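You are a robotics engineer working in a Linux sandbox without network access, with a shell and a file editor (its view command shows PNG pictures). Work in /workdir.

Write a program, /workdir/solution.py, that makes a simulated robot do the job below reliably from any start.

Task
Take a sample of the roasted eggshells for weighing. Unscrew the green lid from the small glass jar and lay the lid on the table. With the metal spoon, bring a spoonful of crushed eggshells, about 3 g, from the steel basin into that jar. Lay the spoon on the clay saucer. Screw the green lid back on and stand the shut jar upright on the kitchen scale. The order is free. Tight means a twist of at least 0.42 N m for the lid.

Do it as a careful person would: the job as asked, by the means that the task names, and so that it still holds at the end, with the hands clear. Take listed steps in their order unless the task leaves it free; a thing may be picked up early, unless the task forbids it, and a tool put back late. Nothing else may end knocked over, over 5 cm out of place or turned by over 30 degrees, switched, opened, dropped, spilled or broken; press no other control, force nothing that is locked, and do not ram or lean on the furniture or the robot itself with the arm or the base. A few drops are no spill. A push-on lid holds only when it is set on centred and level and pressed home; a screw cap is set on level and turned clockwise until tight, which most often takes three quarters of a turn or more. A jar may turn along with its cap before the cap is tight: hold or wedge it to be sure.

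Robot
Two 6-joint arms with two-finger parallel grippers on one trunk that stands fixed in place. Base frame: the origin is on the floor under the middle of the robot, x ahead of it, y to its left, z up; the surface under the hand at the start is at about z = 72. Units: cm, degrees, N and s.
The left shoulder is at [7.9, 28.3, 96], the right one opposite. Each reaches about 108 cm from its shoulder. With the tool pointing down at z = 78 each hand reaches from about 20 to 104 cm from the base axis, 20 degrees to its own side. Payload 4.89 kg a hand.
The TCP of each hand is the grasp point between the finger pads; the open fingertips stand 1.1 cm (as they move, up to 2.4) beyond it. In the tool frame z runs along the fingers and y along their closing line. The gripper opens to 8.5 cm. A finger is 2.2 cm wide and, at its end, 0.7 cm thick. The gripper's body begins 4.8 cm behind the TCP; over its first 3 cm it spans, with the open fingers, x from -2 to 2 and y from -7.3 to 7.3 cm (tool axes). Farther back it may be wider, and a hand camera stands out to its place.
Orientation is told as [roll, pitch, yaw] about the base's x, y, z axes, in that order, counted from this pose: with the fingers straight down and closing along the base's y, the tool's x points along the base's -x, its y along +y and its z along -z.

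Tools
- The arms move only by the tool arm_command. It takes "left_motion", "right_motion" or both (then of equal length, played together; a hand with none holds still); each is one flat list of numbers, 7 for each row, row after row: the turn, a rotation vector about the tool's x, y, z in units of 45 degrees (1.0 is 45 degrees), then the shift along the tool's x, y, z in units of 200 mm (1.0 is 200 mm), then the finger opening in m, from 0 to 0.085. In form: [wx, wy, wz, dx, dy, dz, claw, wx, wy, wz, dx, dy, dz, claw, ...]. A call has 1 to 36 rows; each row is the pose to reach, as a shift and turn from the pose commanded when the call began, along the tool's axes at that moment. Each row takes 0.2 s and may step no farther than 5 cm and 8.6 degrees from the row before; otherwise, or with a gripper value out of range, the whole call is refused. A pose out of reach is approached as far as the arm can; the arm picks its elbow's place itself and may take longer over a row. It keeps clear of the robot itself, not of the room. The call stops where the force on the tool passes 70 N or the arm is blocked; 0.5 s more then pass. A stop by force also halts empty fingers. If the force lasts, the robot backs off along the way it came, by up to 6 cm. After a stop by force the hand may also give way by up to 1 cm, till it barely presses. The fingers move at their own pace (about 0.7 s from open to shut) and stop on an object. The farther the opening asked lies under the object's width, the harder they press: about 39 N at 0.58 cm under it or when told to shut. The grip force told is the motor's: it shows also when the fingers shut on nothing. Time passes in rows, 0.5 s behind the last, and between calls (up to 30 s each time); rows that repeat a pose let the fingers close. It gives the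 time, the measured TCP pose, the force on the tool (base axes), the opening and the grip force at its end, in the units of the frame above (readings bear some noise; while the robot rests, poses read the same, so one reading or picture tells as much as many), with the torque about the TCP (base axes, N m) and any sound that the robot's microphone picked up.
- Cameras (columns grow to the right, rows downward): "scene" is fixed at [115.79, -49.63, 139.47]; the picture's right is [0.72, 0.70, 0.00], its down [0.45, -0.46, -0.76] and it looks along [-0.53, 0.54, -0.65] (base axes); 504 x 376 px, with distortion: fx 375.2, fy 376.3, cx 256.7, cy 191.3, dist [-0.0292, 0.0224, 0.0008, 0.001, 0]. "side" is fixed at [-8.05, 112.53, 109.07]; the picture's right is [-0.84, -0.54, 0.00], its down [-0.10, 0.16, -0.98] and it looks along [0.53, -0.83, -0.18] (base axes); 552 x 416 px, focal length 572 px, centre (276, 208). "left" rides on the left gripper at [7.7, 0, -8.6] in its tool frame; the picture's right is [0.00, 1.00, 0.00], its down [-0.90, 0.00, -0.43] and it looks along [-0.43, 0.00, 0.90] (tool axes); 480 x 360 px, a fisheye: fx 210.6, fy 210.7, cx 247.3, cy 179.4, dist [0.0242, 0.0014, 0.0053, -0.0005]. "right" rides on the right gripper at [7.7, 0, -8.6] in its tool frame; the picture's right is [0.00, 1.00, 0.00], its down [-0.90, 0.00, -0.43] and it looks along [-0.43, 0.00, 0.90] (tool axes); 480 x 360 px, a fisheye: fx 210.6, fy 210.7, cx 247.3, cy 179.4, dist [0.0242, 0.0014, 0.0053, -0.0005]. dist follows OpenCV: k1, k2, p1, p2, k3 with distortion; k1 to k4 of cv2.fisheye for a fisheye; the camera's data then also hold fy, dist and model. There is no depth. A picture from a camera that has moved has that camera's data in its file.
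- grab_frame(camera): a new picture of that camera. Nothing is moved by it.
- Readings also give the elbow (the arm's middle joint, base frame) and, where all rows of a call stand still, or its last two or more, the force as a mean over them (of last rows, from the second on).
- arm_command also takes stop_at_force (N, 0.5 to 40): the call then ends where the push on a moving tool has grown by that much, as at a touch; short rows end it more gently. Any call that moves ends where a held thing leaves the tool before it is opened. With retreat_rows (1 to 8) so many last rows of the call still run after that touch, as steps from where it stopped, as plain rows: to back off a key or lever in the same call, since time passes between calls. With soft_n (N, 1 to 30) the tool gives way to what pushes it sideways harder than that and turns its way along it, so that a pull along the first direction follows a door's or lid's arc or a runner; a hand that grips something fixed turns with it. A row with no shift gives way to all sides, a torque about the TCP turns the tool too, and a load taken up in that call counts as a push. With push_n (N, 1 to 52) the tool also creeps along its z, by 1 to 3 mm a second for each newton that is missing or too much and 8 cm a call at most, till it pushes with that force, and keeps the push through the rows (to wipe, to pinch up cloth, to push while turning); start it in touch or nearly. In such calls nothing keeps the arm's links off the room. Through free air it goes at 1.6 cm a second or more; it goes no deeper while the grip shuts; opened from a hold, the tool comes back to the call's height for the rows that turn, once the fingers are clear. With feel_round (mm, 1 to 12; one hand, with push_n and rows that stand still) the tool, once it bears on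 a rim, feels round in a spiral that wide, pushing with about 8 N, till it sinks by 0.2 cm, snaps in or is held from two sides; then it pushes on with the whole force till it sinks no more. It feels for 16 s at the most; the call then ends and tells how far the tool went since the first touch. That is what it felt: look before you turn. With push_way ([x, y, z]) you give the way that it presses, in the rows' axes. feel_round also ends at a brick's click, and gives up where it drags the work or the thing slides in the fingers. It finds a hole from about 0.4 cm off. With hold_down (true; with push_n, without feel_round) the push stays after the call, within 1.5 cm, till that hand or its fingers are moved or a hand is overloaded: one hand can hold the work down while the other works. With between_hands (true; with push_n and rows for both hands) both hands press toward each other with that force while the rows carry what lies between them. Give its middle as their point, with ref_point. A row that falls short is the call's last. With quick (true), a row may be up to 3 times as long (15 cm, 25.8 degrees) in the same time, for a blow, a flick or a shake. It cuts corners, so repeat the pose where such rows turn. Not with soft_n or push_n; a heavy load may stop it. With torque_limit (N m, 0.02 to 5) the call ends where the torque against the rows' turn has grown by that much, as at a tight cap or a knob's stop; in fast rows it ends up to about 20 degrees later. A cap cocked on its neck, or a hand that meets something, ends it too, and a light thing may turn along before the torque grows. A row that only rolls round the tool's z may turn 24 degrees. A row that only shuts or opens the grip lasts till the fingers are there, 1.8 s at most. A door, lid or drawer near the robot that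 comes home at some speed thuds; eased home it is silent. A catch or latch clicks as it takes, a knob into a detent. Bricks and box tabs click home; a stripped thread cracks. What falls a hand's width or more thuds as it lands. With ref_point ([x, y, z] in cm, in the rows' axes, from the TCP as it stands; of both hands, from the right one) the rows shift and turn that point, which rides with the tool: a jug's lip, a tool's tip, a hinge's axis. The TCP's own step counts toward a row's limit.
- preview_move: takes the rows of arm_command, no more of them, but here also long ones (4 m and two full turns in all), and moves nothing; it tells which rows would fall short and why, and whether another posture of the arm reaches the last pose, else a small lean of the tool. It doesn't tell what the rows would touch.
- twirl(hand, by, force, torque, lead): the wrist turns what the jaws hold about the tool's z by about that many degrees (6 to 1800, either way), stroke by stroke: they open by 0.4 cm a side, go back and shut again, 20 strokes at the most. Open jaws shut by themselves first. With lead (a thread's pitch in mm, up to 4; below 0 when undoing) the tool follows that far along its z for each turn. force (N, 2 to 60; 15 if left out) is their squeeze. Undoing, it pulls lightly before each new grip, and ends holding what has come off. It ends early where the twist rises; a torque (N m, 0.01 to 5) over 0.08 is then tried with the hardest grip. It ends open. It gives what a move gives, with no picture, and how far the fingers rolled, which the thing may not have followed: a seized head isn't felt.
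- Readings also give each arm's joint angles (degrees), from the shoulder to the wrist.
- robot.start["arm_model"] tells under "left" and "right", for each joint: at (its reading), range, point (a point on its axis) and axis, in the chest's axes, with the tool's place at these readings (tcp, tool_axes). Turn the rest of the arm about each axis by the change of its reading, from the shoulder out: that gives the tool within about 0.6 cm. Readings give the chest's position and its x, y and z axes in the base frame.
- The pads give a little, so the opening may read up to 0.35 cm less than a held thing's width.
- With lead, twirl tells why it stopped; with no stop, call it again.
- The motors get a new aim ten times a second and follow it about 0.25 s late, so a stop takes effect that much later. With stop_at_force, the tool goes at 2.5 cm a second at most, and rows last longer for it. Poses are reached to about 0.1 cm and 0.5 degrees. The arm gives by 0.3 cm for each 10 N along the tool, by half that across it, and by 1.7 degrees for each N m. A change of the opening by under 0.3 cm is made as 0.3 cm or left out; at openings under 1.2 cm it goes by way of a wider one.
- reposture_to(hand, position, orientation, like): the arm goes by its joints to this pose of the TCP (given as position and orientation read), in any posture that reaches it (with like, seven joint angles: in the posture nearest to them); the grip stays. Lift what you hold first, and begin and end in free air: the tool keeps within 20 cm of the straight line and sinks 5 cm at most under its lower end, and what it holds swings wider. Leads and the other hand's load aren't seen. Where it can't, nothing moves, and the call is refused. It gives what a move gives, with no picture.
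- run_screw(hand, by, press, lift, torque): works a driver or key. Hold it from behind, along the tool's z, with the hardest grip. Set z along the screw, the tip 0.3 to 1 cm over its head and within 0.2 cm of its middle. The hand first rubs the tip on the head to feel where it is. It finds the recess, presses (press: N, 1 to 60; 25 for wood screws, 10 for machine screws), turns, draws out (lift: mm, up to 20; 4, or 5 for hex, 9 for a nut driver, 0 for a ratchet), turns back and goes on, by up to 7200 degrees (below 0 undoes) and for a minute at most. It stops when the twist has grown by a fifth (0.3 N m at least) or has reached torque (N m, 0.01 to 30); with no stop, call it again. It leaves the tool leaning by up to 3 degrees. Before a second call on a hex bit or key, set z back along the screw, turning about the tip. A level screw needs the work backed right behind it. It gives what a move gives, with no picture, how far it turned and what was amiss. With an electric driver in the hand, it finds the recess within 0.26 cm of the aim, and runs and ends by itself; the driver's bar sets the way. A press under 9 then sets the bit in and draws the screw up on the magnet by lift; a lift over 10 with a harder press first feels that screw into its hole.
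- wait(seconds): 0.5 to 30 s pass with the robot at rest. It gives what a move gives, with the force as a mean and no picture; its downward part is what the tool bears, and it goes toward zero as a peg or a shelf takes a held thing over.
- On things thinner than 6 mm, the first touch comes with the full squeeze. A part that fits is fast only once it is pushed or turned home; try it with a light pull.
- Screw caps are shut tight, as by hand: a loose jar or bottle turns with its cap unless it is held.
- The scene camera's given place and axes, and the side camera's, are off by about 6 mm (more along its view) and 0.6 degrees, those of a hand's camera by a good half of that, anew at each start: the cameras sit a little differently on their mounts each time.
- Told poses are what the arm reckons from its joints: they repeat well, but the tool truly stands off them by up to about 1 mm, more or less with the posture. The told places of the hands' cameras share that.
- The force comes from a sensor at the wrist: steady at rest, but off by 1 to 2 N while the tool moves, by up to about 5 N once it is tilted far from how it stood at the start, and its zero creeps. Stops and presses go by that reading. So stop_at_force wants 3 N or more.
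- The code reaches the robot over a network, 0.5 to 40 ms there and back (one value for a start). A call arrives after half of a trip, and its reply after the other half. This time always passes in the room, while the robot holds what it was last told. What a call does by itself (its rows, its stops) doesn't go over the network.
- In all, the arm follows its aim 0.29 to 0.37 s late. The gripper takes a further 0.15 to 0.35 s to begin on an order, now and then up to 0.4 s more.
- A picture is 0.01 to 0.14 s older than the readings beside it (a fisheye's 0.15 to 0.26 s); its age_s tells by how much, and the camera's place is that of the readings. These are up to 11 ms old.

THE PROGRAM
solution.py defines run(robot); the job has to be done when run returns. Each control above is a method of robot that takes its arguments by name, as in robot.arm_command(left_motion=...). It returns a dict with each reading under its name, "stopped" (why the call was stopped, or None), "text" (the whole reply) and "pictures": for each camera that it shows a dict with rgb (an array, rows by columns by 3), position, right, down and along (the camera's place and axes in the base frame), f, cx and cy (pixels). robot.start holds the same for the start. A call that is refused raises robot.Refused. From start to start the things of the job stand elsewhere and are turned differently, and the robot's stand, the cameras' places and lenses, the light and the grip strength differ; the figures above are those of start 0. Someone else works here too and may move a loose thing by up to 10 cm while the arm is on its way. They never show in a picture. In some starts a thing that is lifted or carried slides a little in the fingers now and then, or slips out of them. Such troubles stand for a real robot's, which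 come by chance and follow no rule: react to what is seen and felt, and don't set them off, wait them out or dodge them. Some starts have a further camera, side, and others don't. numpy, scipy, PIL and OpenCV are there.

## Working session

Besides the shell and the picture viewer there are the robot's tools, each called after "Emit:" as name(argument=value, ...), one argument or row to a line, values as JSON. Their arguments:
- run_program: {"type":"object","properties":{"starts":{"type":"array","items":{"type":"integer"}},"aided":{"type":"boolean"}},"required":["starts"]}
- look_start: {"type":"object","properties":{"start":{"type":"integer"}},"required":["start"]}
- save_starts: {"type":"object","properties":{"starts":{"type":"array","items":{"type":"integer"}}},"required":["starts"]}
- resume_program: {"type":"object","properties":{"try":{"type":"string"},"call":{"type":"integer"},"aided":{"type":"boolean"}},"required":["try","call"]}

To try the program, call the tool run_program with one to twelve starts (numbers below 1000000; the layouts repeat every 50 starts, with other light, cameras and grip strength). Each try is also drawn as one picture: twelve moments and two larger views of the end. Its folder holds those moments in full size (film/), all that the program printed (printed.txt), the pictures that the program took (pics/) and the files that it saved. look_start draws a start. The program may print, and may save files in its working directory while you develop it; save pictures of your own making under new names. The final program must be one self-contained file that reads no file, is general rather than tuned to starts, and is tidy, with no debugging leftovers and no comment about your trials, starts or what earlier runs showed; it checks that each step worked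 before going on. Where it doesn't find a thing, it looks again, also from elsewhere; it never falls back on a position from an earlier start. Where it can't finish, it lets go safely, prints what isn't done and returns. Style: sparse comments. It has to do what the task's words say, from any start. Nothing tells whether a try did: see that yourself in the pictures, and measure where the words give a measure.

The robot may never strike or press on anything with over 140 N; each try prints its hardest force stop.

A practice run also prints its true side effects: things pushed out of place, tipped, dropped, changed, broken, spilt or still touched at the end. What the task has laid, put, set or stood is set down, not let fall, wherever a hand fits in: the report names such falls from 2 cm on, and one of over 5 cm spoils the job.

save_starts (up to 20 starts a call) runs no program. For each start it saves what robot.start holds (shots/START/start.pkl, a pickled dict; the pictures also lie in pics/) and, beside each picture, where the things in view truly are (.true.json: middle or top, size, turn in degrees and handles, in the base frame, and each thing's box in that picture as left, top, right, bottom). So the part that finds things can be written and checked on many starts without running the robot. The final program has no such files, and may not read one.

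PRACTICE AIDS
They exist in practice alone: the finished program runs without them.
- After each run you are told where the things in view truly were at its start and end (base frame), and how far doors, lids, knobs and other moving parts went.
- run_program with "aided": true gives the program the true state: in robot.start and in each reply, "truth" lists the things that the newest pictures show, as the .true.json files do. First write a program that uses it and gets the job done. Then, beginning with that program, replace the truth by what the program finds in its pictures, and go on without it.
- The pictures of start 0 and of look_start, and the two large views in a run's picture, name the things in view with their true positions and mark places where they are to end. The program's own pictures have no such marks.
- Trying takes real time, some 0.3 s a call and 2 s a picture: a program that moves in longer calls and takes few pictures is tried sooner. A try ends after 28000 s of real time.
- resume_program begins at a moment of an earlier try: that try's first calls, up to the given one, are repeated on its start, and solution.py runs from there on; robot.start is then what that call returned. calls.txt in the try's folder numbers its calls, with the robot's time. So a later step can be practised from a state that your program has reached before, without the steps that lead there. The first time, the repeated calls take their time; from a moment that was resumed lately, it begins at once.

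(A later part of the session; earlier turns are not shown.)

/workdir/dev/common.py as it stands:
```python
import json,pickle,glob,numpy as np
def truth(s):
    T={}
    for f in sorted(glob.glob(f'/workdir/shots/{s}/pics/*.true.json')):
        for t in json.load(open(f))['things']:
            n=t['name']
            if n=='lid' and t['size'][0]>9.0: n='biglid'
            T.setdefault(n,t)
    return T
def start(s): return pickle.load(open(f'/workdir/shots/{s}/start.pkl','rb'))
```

View /workdir/dev/m_scene0.png

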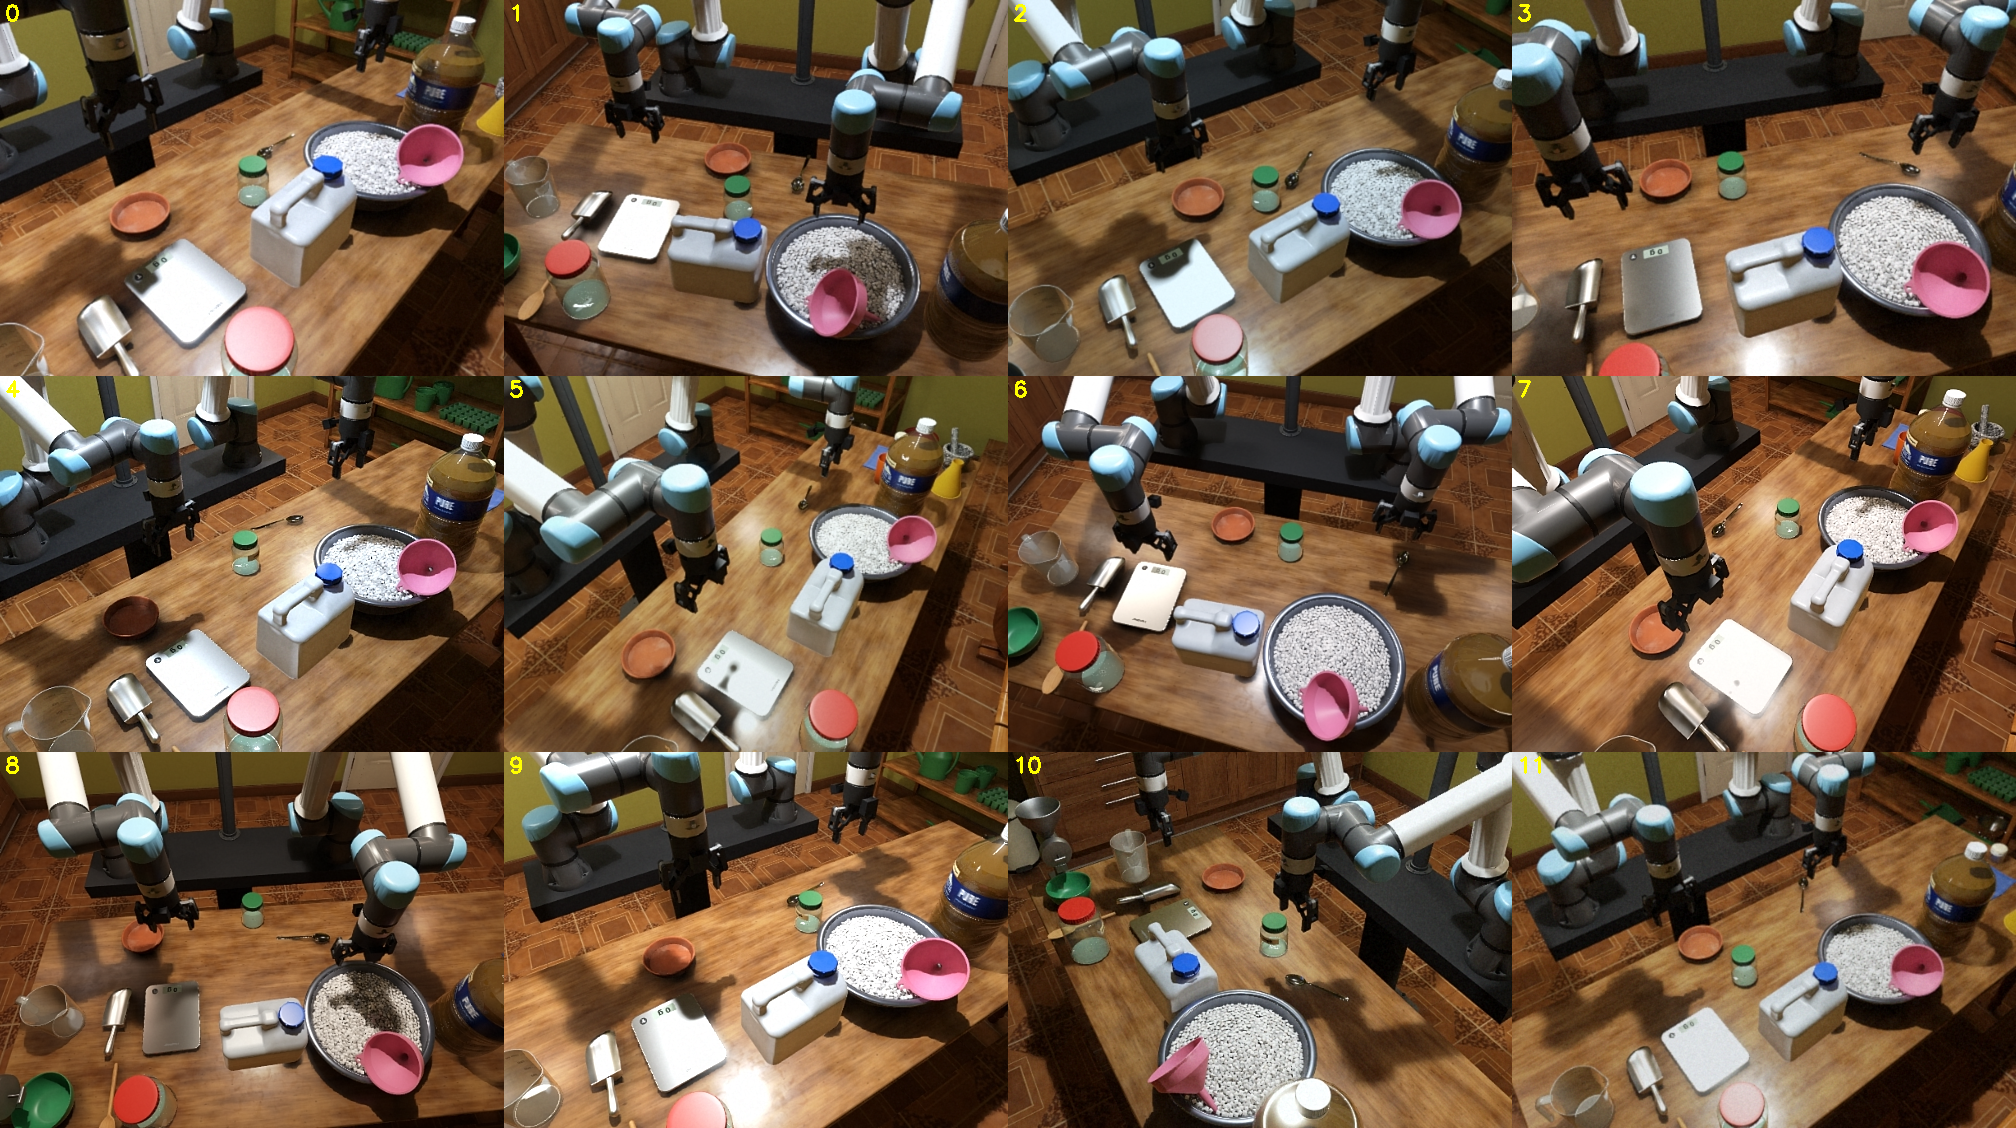

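```bash
cd /workdir/dev; python3 -c "
from common import *
import cv2
for cam in ['left','right','side']:
  for k in range(1):
    ims=[]
    for s in range(k*12,k*12+12):
        im=start(s)['pictures'][cam]['rgb'][:,:,::-1].copy()
        im=cv2.resize(im,(480,360))
        cv2.putText(im,str(s),(5,20),0,0.7,(0,255,255),2)
        ims.append(im)
    cv2.imwrite(f'm_{cam}{k}.png',np.vstack([np.hstack(ims[i*4:i*4+4]) for i in range(3)]))
"
```

```text
(no output)
```

View /workdir/dev/m_left0.png

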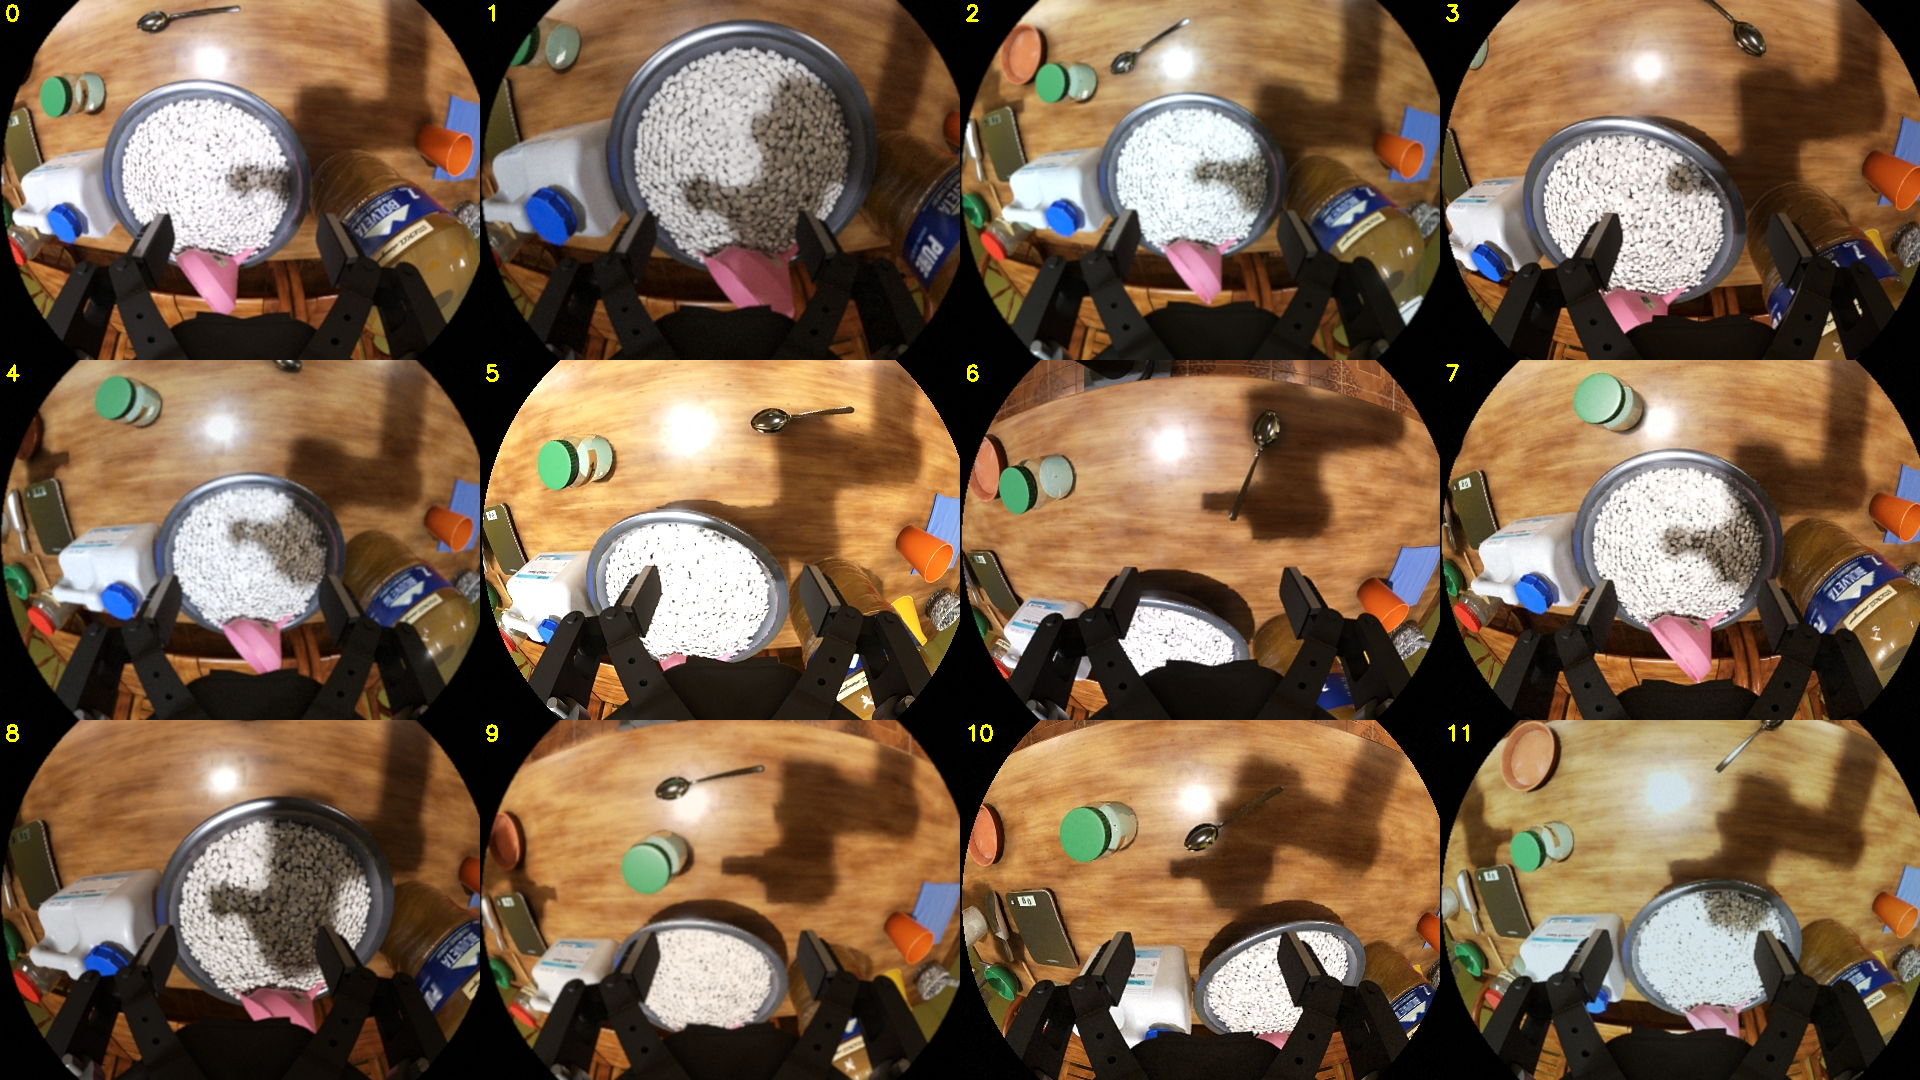

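View /workdir/dev/m_side0.png

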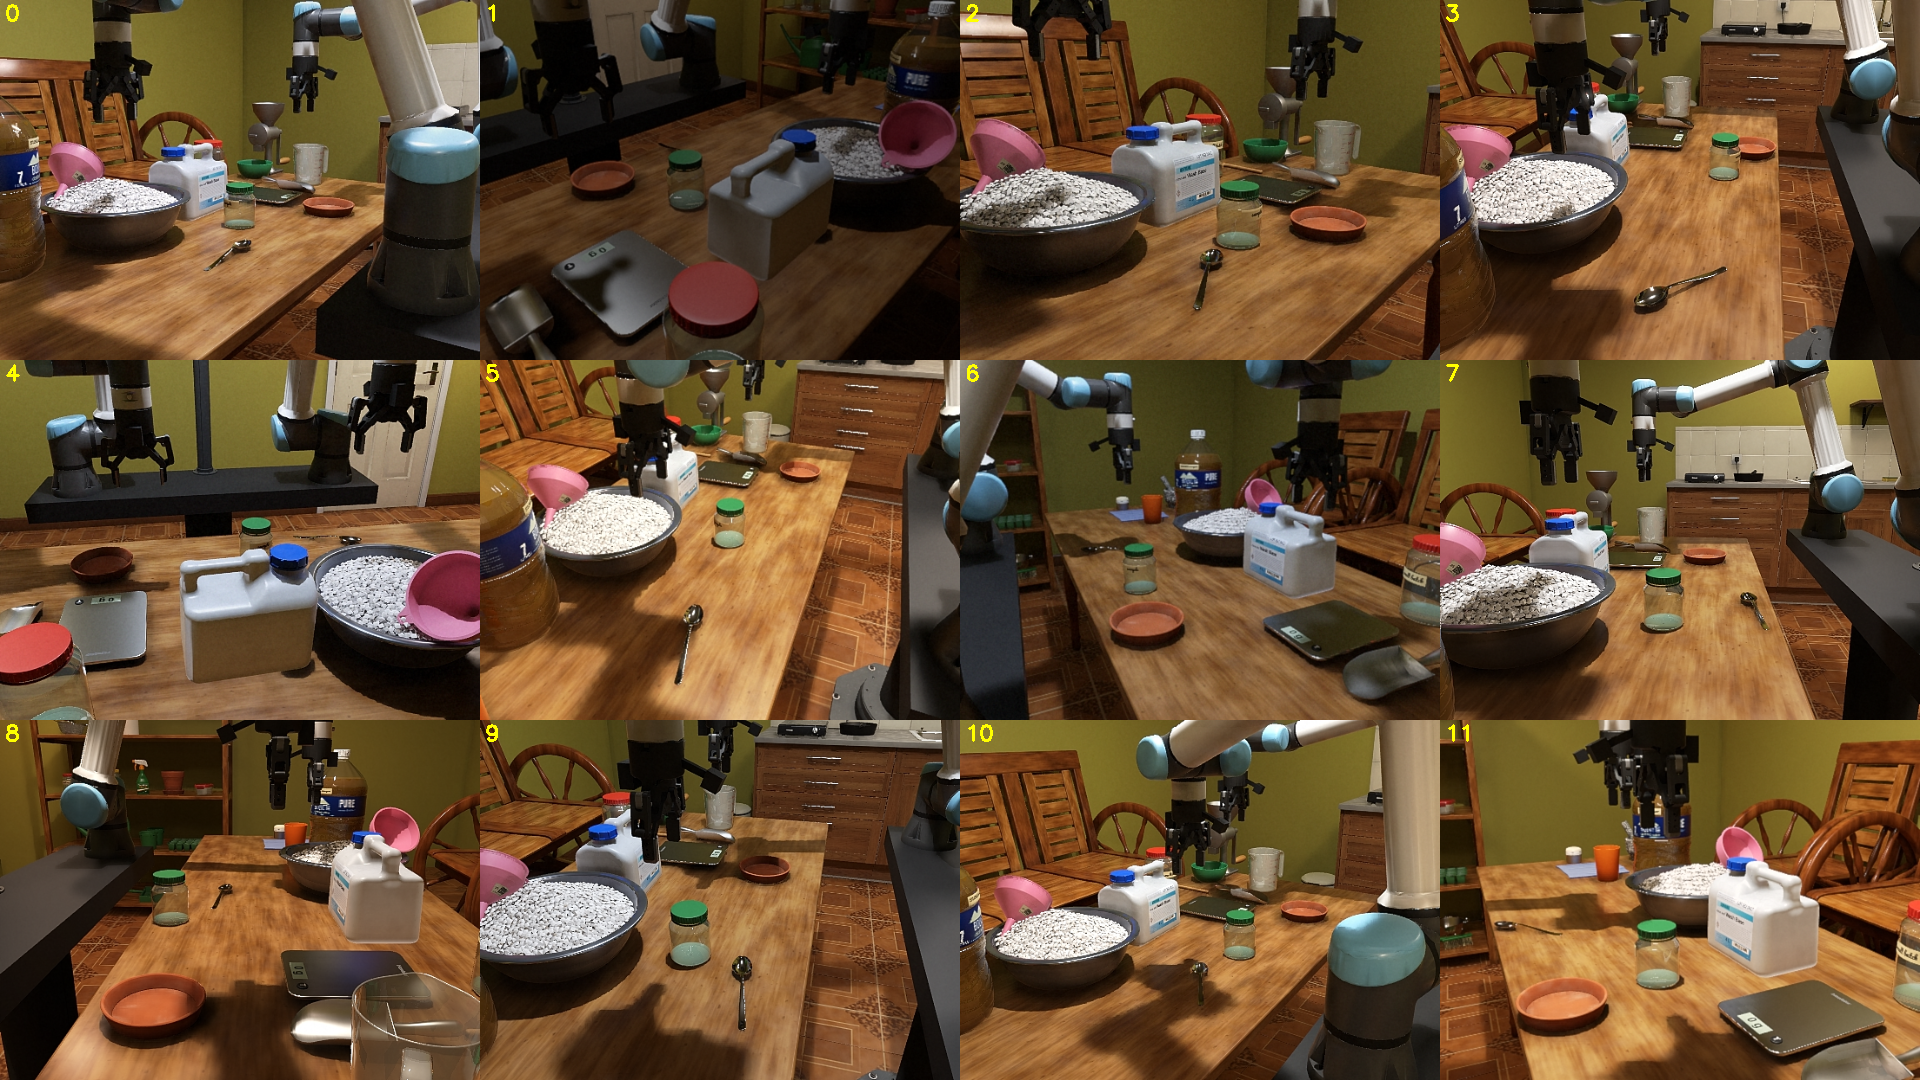

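```bash
cd /workdir/dev; cat > lib0.py <<'E'
import numpy as np, cv2, pickle, json
from scipy.spatial.transform import Rotation as Rot

DOWN = np.diag([-1.0, 1.0, -1.0])
def rot(axis, deg):
    return Rot.from_euler(axis, deg, degrees=True).as_matrix()
def V(*a): return np.array(a, float)

class Rig:
    def __init__(s, robot):
        s.robot = robot; s.last = robot.start; s.n = 0
        s.claw = {h: (0.085 if s.last[h+'_width'] > 8.4 and s.last[h+'_finger_force']<2 else 0.0) for h in ('left', 'right')}
    def call(s, name, **kw):
        r = getattr(s.robot, name)(**kw)
        if 'left_position' in r: s.last = r
        return r
    def pose(s, h):
        return np.array(s.last[h+'_position'], float), rot('xyz', s.last[h+'_orientation']) @ DOWN
    def show(s, h, tag=''):
        r = s.last
        print(tag, 't', r['time'], h, r[h+'_position'], r[h+'_orientation'], 'F', r[h+'_contact_force'], 'T', r[h+'_wrist_torque'], 'w', r[h+'_width'], r[h+'_finger_force'], 'q', r[h+'_joint angles'], 'stop', r['stopped'], [l for l in r['text'].split('\n') if not l.startswith(('left_','right_','time','chest'))])
    def follow(s, h, poses, claw=None, **kw):
        if claw is not None: s.claw[h] = claw/100
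        p0, R0 = s.pose(h)
        for i in range(0, len(poses), 36):
            rows = []
            for p, R in poses[i:i+36]:
                rows += list(Rot.from_matrix(R0.T@R).as_rotvec()/(np.pi/4)) + list(R0.T@(p-p0)/20) + [s.claw[h]]
            r = s.call('arm_command', **{h+'_motion': [float(x) for x in rows]}, **kw)
            if r['stopped']: break
            p0, R0 = p, R
        return r
    def move(s, h, p=None, R=None, step=3.5, turn=7.0, hold=0, **kw):
        p0, R0 = s.pose(h)
        p = p0 if p is None else np.array(p, float); R = R0 if R is None else R
        return s.follow(h, line(p0, R0, p, R, step, turn)+[(p,R)]*hold, **kw)
    def grip(s, h, w, rows=1):
        s.claw[h] = w/100
        return s.call('arm_command', **{h+'_motion': [0,0,0,0,0,0,w/100]*rows})
    def look(s, cam, name=None):
        r = s.robot.grab_frame(camera=cam)
        pic = r['pictures'][cam]
        if name:
            d = dict(pic); d['pose'] = {h: s.pose(h) for h in ('left','right')}; d['truth'] = r.get('truth')
            pickle.dump(d, open(name+'.pkl', 'wb'))
        s.truth = r.get('truth')
        return pic
def line(p0, R0, p, R, step=3.5, turn=7.0):
    w = Rot.from_matrix(R0.T@R).as_rotvec()
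    n = int(max(1, np.ceil(np.linalg.norm(p-p0)/step), np.ceil(np.degrees(np.linalg.norm(w))/turn)))
    return [(p0+(p-p0)*k/n, R0@Rot.from_rotvec(w*k/n).as_matrix()) for k in range(1, n+1)]
def tr(truth, name):
    for t in truth:
        if t['name']==name and not (name=='lid' and t['size'][0]>9): return t
E
cat > e1.py <<'E'
def run(robot):
    g = Rig(robot)
    print(robot.start['truth'])
    T = robot.start['truth']
    T = T['things'] if isinstance(T, dict) else T
    jar = V(*tr(T,'sample jar')['centre']); sp = tr(T,'spoon'); S = V(*sp['centre'])
    r = g.move('left', [S[0]+7, S[1], 95], DOWN); print(r['text']); print(r.keys(), r['pictures'].keys())
    g.move('left', [S[0]+3, S[1], 79], rot('y',25)@DOWN); g.show('left')
    g.look('left','spoon_top')
    g.move('left', [S[0]-3, S[1], 79], rot('y',-30)@DOWN); g.show('left')
    g.look('left','spoon_side')
    g.move('left', [S[0]-3, S[1], 92], rot('y',-30)@DOWN)
    g.move('left', [60, 30, 92], rot('y',-45)@DOWN); g.show('left')
    g.look('left','heap_side')
    g.move('left', [75, 30, 97], rot('y',0)@DOWN); g.show('left')
    g.look('left','heap_a')
    g.move('left', [75, 26, 97], rot('y',0)@DOWN); g.show('left')
    g.look('left','heap_b')
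    Rr = rot('z',90)@rot('y',-40)@DOWN
    g.move('right', [jar[0], jar[1]-8, 98], Rr); g.show('right')
    g.move('right', [jar[0], jar[1]-8, 82], Rr); g.show('right')
    g.look('right','jar_side')
    g.look('side','side'); g.look('scene','scene')
    g.move('right', [jar[0], jar[1]-8, 92], Rr)
    g.move('right', [jar[0], jar[1], 90], DOWN); g.show('right')
    g.look('right','jar_top')
    g.move('right', [jar[0], jar[1], 82.7], DOWN); g.show('right')
    g.look('right','jar_top2')
    g.grip('right',0); g.show('right')
    g.move('right', [jar[0], jar[1], 86], DOWN, hold=3); g.show('right')
    g.look('right','jar_held'); print(g.truth)
    g.move('right', [jar[0], jar[1], 82.3], DOWN, stop_at_force=4); g.show('right')
    g.grip('right',8.5); g.show('right')
    g.move('right', [jar[0], jar[1], 95], DOWN); g.show('right')
E
cat lib0.py e1.py > ../solution.py
```

```text
(no output)
```

Emit:
run_program(
  starts=[28],
  aided=true,
)

```text
start 28: the program ran to its end; ended at 32 s after 28 calls; force stops 0; side effects: none; picture: runs/003_start28/film.png
truly, at the start (base frame, cm): sample jar middle [42.5, 4.0, 77.4], turned -78.0 degrees; spoon middle [47.6, 30.4, 72.9], turned -92.0 degrees; steel basin middle [75.0, 30.0, 77.3], turned -90.0 degrees; plant saucer middle [44.2, -33.9, 73.4], turned -107.0 degrees; kitchen scale pan top [68.3, -26.5, 73.8], turned -88.0 degrees; blue canister cap middle [75.8, 7.6, 90.7], turned -87.0 degrees; lid middle [42.5, 4.0, 82.4], turned -78.0 degrees; kitchen scale tare button middle [58.1, -32.3, 73.9], slid to -0.0 (shut 0.0, open 0.2); funnel middle [87.1, 33.6, 84.3], turned -115.0 degrees; plastic canister middle [76.2, 0.0, 81.9], turned -87.0 degrees; kitchen scale middle [66.5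, -26.5, 72.9], turned -88.0 degrees; hand scoop middle [66.5, -43.5, 74.1], turned -4.0 degrees; big vinegar bottle middle [78.1, 59.3, 91.3], turned -46.0 degrees; lid middle [91.5, -30.0, 88.4], turned -105.0 degrees
truly, at the end (base frame, cm): sample jar middle [42.5, 4.0, 77.4], turned -78.0 degrees; spoon middle [38.9, 33.1, 72.9], turned -82.0 degrees; steel basin middle [75.0, 30.0, 77.3], turned -90.0 degrees; plant saucer middle [44.2, -33.9, 73.4], turned -107.0 degrees; kitchen scale pan top [68.3, -26.5, 73.8], turned -88.0 degrees; lid middle [42.5, 4.0, 82.4], turned -78.0 degrees; funnel middle [87.1, 33.6, 84.3], turned -115.0 degrees; blue canister cap middle [75.8, 7.6, 90.7], turned -87.0 degrees; plastic canister middle [76.2, 0.0, 81.9], turned -87.0 degrees; big vinegar bottle middle [78.1, 59.3, 91.3], turned -46.0 degrees; white bottle cap middle [78.1, 59.3, 109.9], turned -46.0 degrees; kitchen scale middle [66.5, -26.5, 72.9], turned -88.0 degrees; kitchen scale tare button middle [58.1, -32.3, 73.9], slid to -0.0 (shut 0.0, open 0.2)
truly, parts that move: kitchen scale tare button slides from 0 (shut) to 2 (open) mm: -0 at the start, -0 to -0 on the way, -0 at the end
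7.3], 'size': [36.1, 36.1, 10.6], 'yaw': -90.0, 'tilt': 0, 'foot_top_z': [72.0, 82.6]}, {'name': 'plant saucer', 'centre': [44.2, -33.9, 73.4], 'size': [15.0, 15.0, 2.8], 'yaw': -107.0, 'tilt': 0, 'foot_top_z': [72.0, 74.8]}, {'name': 'kitchen scale pan', 'top': [68.3, -26.5, 73.8], 'size': [14.6, 14.0], 'yaw': -88.0}, {'name': 'lid', 'centre': [42.5, 4.0, 85.7], 'size': [7.2, 7.1, 1.5], 'yaw': -78.0, 'tilt': 0, 'foot_top_z': [84.9, 86.4]}, {'name': 'funnel', 'centre': [87.1, 33.6, 84.3], 'size': [15.8, 13.5, 14.1], 'yaw': -115.0, 'tilt': 52, 'foot_top_z': [72.0, 96.7]}, {'name': 'blue canister cap', 'centre': [75.8, 7.6, 90.7], 'size': [6.2, 6.2, 1.9], 'yaw': -87.0, 'tilt': 0, 'foot_top_z': [89.8, 91.7]}, {'name': 'plastic canister', 'centre': [76.2, 0.0, 81.9], 'size': [22.5, 15.0, 19.9], 'yaw': -87.0, 'tilt': 0, 'foot_top_z': [72.0, 91.9], 'handles': [[76.5, -4.3, 90.2]]}, {'name': 'big vinegar bottle', 'centre': [78.1, 59.3, 91.3], 'size': [18.5, 18.0, 38.6], 'yaw': -46.0, 'tilt': 0, 'foot_top_z': [72.0, 110.6]}, {'name': 'white bottle cap', 'centre': [78.1, 59.3, 109.9], 'size': [5.2, 5.2, 2.0], 'yaw': -46.0, 'tilt': 0, 'foot_top_z': [108.9, 110.9]}, {'name': 'kitchen scale', 'centre': [66.5, -26.5, 72.9], 'size': [17.0, 22.0, 1.8], 'yaw': -88.0, 'tilt': 0, 'foot_top_z': [72.0, 73.8]}, {'name': 'kitchen scale tare button', 'centre': [58.1, -32.3, 73.9], 'handles': [[58.1, -32.3, 74.1]], 'moves': 'slides', 'axis': [0.0, 0.0, -1.0], 'now': -0.0, 'shut_open': [0.0, 0.2]}]
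 t 29.2 right [42.49, 3.99, 82.72] [0.0, 0.0, 0.0] F [0.2, 0.5, -2.2] T [-0.09, 0.03, 0.02] w 7.0 35.3 q [38.4, 26.4, 0.0, 107.4, 133.8, 90.0, 38.4] stop stopped in row 2 (right hand): the force on the tool changed by as much as was asked; the commanded pose now lies on the row's line, as far along as the tool got ["right joints allow a turn about the tool's z of: [130.0, -210.0]", "stopped in row 2 (right hand): the force on the tool changed by as much as was asked; the commanded pose now lies on the row's line, as far along as the tool got"]
 t 30.5 right [42.49, 3.99, 82.72] [0.0, 0.0, 0.0] F [0.0, 0.3, 0.6] T [-0.04, -0.01, 0.02] w 8.47 0.0 q [38.4, 26.4, 0.0, 107.4, 133.8, 90.0, 38.4] stop None ["right joints allow a turn about the tool's z of: [130.0, -210.0]"]
 t 32.0 right [42.57, 4.02, 94.98] [0.0, 0.0, 0.0] F [0.3, 0.1, 0.3] T [0.0, 0.05, 0.0] w 8.5 0.1 q [38.4, 16.6, 0.0, 100.0, 116.6, 90.0, 38.3] stop None ["right joints allow a turn about the tool's z of: [130.0, -210.0]"]
```

```bash
cd /workdir/runs/003_start28; ls . pics film; cut -c1-420 printed.txt; cat calls.txt | cut -c1-150
```

```text
.:
calls.txt
film
film.png
heap_a.pkl
heap_b.pkl
heap_side.pkl
jar_held.pkl
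jar_side.pkl
jar_top.pkl
jar_top2.pkl
pics
printed.txt
scene.pkl
side.pkl
solution.py
spoon_side.pkl
spoon_top.pkl

film:
00_0s.png
01_5s.png
02_5s.png
03_11s.png
04_17s.png
05_17s.png
06_17s.png
07_17s.png
08_23s.png
09_29s.png
10_29s.png
11_32s.png

pics:
000_left.json
000_left.png
000_right.json
000_right.png
000_scene.json
000_scene.png
000_side.json
000_side.png
003_left.json
003_left.png
006_left.json
006_left.png
009_left.json
009_left.png
012_left.json
012_left.png
014_left.json
014_left.png
018_right.json
018_right.png
019_side.json
019_side.png
020_scene.json
020_scene.png
023_right.json
023_right.png
026_right.json
026_right.png
029_right.json
029_right.png
[{'name': 'sample jar', 'centre': [42.5, 4.0, 77.4], 'size': [8.4, 8.4, 10.8], 'yaw': -78.0, 'tilt': 0, 'foot_top_z': [72.0, 82.8]}, {'name': 'spoon', 'centre': [47.6, 30.4, 72.9], 'size': [18.9, 3.9, 1.8], 'yaw': -92.0, 'tilt': 0, 'foot_top_z': [72.0, 73.8], 'handles': [[47.7, 33.0, 72.8]]}, {'name': 'steel basin', 'centre': [75.0, 30.0, 77.3], 'size': [36.1, 36.1, 10.6], 'yaw': -90.0, 'tilt': 0, 'foot_top_z': [72.0
time: 1.3
left_position: [54.6, 30.39, 95.0]
left_orientation: [-0.1, -0.1, 0.0]
left_contact_force: [0.1, -0.2, 0.9]
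left_wrist_torque: [0.03, 0.01, 0.0]
left_width: 8.5
left_finger_force: 0.0
left_joint angles: [-2.2, 5.3, 0.0, 114.0, 119.3, 89.9, -2.1]
left_elbow: [9.89, 41.39, 138.32]
right_position: [52.17, -20.51, 105.14]
right_orientation: [0.1, 0.0, 0.0]
right_contact_force: [0.1, 0.1, -0.1]
right_wrist_torque: [-0.01, 0.01, 0.0]
right_width: 8.5
right_finger_force: 0.1
right_joint angles: [9.7, 1.3, 0.0, 102.2, 103.6, 89.9, 9.7]
right_elbow: [6.9, -41.1, 138.49]
left joints allow a turn about the tool's z of: [170.0, -170.0]
chest position: [0.0, -0.01, 96.0]
chest axes: [[1.0, 0.0, 0.0], [0.0, 1.0, 0.0], [0.0, 0.0, 1.0]]
dict_keys(['stopped', 'text', 'time', 'left_position', 'left_orientation', 'left_contact_force', 'left_wrist_torque', 'left_width', 'left_finger_force', 'left_joint angles', 'left_elbow', 'right_position', 'right_orientation', 'right_contact_force', 'right_wrist_torque', 'right_width', 'right_finger_force', 'right_joint angles', 'right_elbow', "left joints allow a turn about the tool's z of", 'chest position', 'chest
 t 3.0 left [50.59, 30.41, 78.98] [0.3, 25.1, 0.1] F [-0.1, -1.3, 0.9] T [0.18, -0.09, -0.09] w 8.5 0.1 q [-1.8, 26.4, 0.0, 111.1, 112.5, 91.0, -1.5] stop None ["left joints allow a turn about the tool's z of: [170.0, -170.0]"]
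 t 5.4 left [44.59, 30.42, 79.07] [-0.3, -30.0, 0.1] F [1.4, 2.1, -0.1] T [-0.28, 0.17, -0.14] w 8.5 0.2 q [-4.3, 26.0, 0.0, 156.6, 212.5, 87.6, -3.6] stop None ["left joints allow a turn about the tool's z of: [170.0, -170.0]"]
 t 8.7 left [60.01, 30.04, 92.0] [-0.5, -45.0, 0.4] F [1.7, 2.2, -0.2] T [-0.29, 0.17, -0.2] w 8.5 0.0 q [-2.3, 15.6, 0.0, 137.3, 197.8, 88.2, -1.3] stop None ["left joints allow a turn about the tool's z of: [170.0, -170.0]"]
 t 10.9 left [75.0, 29.99, 97.08] [0.5, -0.3, 0.1] F [-0.4, 0.4, 0.5] T [-0.07, -0.07, 0.0] w 8.5 0.1 q [-1.0, 29.9, 0.0, 77.3, 107.6, 90.4, -0.9] stop None ["left joints allow a turn about the tool's z of: [170.0, -170.0]"]
 t 12.0 left [74.95, 26.0, 96.95] [0.0, 0.2, 0.1] F [0.0, 0.2, 0.2] T [-0.05, 0.0, 0.0] w 8.5 0.0 q [2.1, 31.2, 0.0, 75.4, 106.4, 90.0, 2.3] stop None ["left joints allow a turn about the tool's z of: [170.0, -170.0]"]
 t 15.5 right [42.51, -3.99, 98.0] [-0.1, -39.8, 89.9] F [-0.1, 0.9, 0.2] T [-0.15, -0.09, 0.0] w 8.5 0.1 q [13.5, -0.3, 0.0, 127.8, 138.7, 51.5, -72.4] stop None ["right joints allow a turn about the tool's z of: [240.0, -100.0]"]
 t 17.2 right [42.52, -3.96, 82.0] [0.1, -40.3, 89.8] F [-0.5, 1.0, 0.6] T [-0.21, -0.11, -0.03] w 8.5 0.0 q [13.3, 23.1, 0.0, 135.7, 169.8, 51.0, -72.6] stop None ["right joints allow a turn about the tool's z of: [240.0, -100.0]"]
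 t 22.1 right [42.5, 4.03, 90.03] [-0.1, 0.0, 0.2] F [0.1, 0.1, 0.7] T [0.01, 0.02, 0.01] w 8.5 0.1 q [38.4, 20.0, 0.0, 103.6, 123.6, 90.1, 38.2] stop None ["right joints allow a turn about the tool's z of: [130.0, -210.0]"]
 t 23.4 right [42.5, 4.02, 82.71] [0.0, 0.0, 0.3] F [0.1, -0.2, 0.5] T [0.02, 0.01, 0.02] w 8.5 0.0 q [38.4, 26.4, 0.0, 107.4, 133.8, 90.0, 38.1] stop None ["right joints allow a turn about the tool's z of: [130.0, -210.0]"]
 t 25.4 right [42.5, 4.0, 82.73] [0.0, 0.0, 0.1] F [0.2, 0.0, 0.8] T [-0.01, 0.02, 0.03] w 7.0 35.7 q [38.4, 26.4, 0.0, 107.4, 133.8, 90.0, 38.4] stop None ["right joints allow a turn about the tool's z of: [130.0, -210.0]"]
 t 26.9 right [42.43, 3.97, 85.97] [0.0, 0.0, 0.0] F [-0.2, 0.3, -2.7] T [-0.03, -0.02, 0.0] w 7.0 34.9 q [38.4, 23.3, 0.0, 106.0, 129.3, 90.0, 38.4] stop None ["right joints allow a turn about the tool's z of: [130.0, -210.0]"]
[{'name': 'sample jar', 'centre': [42.5, 4.0, 80.7], 'size': [8.4, 8.4, 10.8], 'yaw': -78.0, 'tilt': 0, 'foot_top_z': [75.2, 86.1]}, {'name': 'spoon', 'centre': [38.9, 33.1, 72.9], 'size': [18.9, 3.9, 1.8], 'yaw': -82.0, 'tilt': 17, 'foot_top_z': [71.4, 74.4], 'handles': [[38.5, 35.7, 72.9]]}, {'name': 'steel basin', 'centre': [75.0, 30.0, 77.3], 'size': [36.1, 36.1, 10.6], 'yaw': -90.0, 'tilt': 0, 'foot_top_z': [72.
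 t 29.2 right [42.49, 3.99, 82.72] [0.0, 0.0, 0.0] F [0.2, 0.5, -2.2] T [-0.09, 0.03, 0.02] w 7.0 35.3 q [38.4, 26.4, 0.0, 107.4, 133.8, 90.0, 38.4] stop stopped in row 2 (right hand): the force on the tool changed by as much as was asked; the commanded pose now lies on the row's line, as far along as the tool got ["right joints allow a turn about the tool's z of: [130.0, -210.0]", "stopped in row 2 (right hand): the
 t 30.5 right [42.49, 3.99, 82.72] [0.0, 0.0, 0.0] F [0.0, 0.3, 0.6] T [-0.04, -0.01, 0.02] w 8.47 0.0 q [38.4, 26.4, 0.0, 107.4, 133.8, 90.0, 38.4] stop None ["right joints allow a turn about the tool's z of: [130.0, -210.0]"]
 t 32.0 right [42.57, 4.02, 94.98] [0.0, 0.0, 0.0] F [0.3, 0.1, 0.3] T [0.0, 0.05, 0.0] w 8.5 0.1 q [38.4, 16.6, 0.0, 100.0, 116.6, 90.0, 38.3] stop None ["right joints allow a turn about the tool's z of: [130.0, -210.0]"]
1 1.3 s arm_command
2 3.0 s arm_command
3 3.0 s grab_frame
4 5.4 s arm_command
5 5.4 s grab_frame
6 7.0 s arm_command
7 8.7 s arm_command
8 8.7 s grab_frame
9 10.9 s arm_command
10 10.9 s grab_frame
11 12.0 s arm_command
12 12.0 s grab_frame
13 15.5 s arm_command
14 17.2 s arm_command
15 17.2 s grab_frame
16 17.2 s grab_frame
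17 17.2 s grab_frame
18 18.5 s arm_command
19 22.1 s arm_command
20 22.1 s grab_frame
21 23.4 s arm_command
22 23.4 s grab_frame
23 25.4 s arm_command
24 26.9 s arm_command
25 26.9 s grab_frame
26 29.2 s arm_command
27 30.5 s arm_command
28 32.0 s arm_command
```

View /workdir/runs/003_start28/film.png

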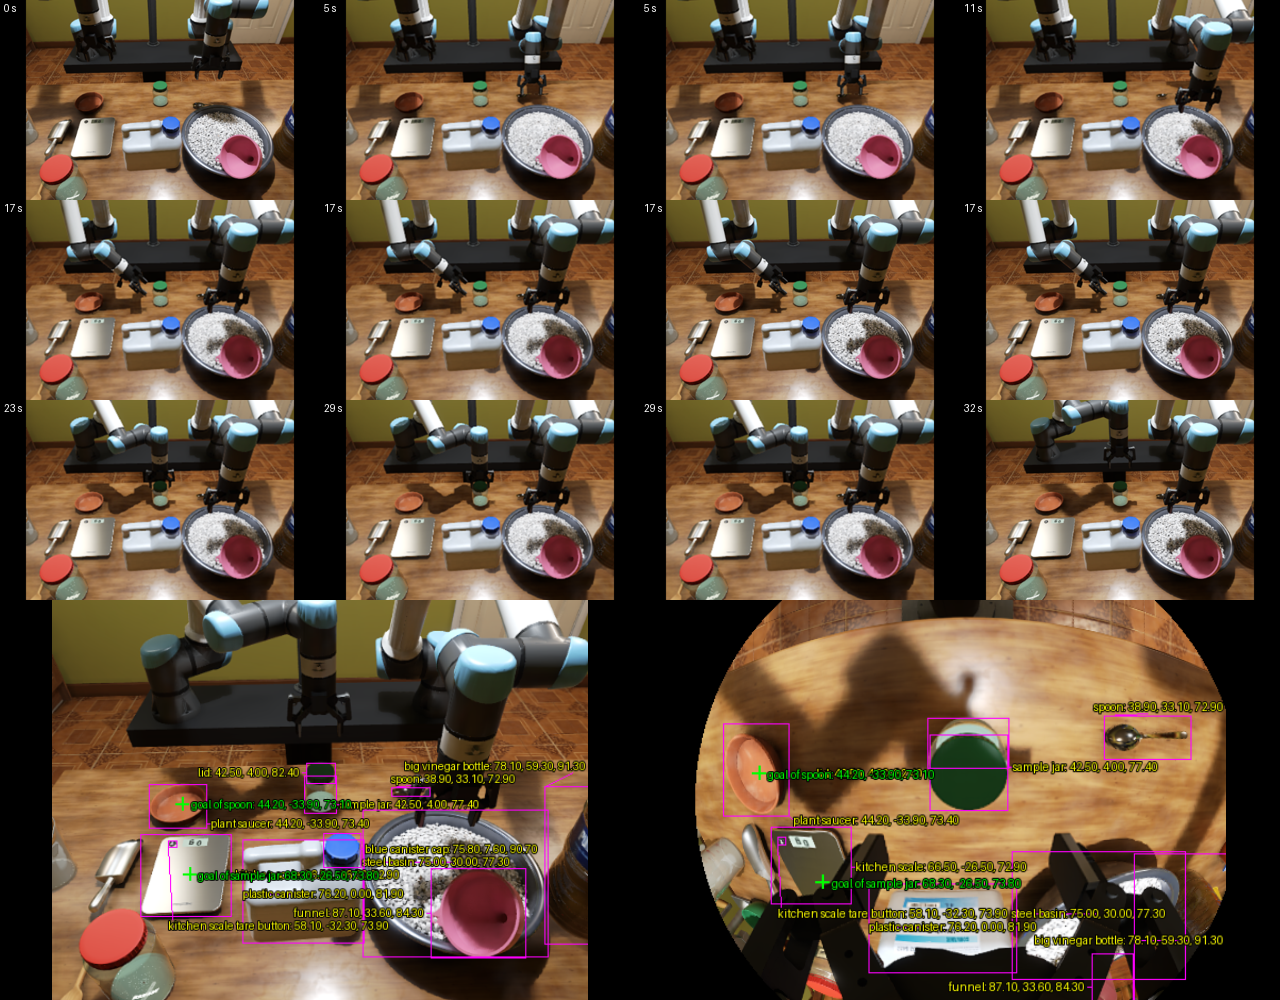

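```bash
cd /workdir/dev; cat > mont.py <<'E'
import sys,pickle,cv2,numpy as np
# mont.py out scale cols files...
out,sc,cols=sys.argv[1],float(sys.argv[2]),int(sys.argv[3])
ims=[]
for f in sys.argv[4:]:
    crop=None
    if '@' in f: f,c=f.split('@'); crop=[int(x) for x in c.split(',')]
    im=pickle.load(open(f,'rb'))['rgb'][:,:,::-1].copy() if f.endswith('.pkl') else cv2.imread(f)
    if crop: im=im[crop[1]:crop[3],crop[0]:crop[2]]
    if not ims: W,H=int(im.shape[1]*sc),int(im.shape[0]*sc)
    im=cv2.resize(im,(W,H),interpolation=cv2.INTER_CUBIC if sc>=1 else cv2.INTER_AREA)
    cv2.putText(im,f.split('/')[-1][:-4],(5,15),0,0.5,(0,255,255),1)
    ims.append(im)
while len(ims)%cols: ims.append(ims[0]*0)
cv2.imwrite(out,np.vstack([np.hstack(ims[i:i+cols]) for i in range(0,len(ims),cols)]))
E
R=../runs/003_start28; python3 mont.py m.png 1.5 2 $R/{spoon_top,heap_side,jar_side,jar_top2}.pkl
```

```text
(no output)
```

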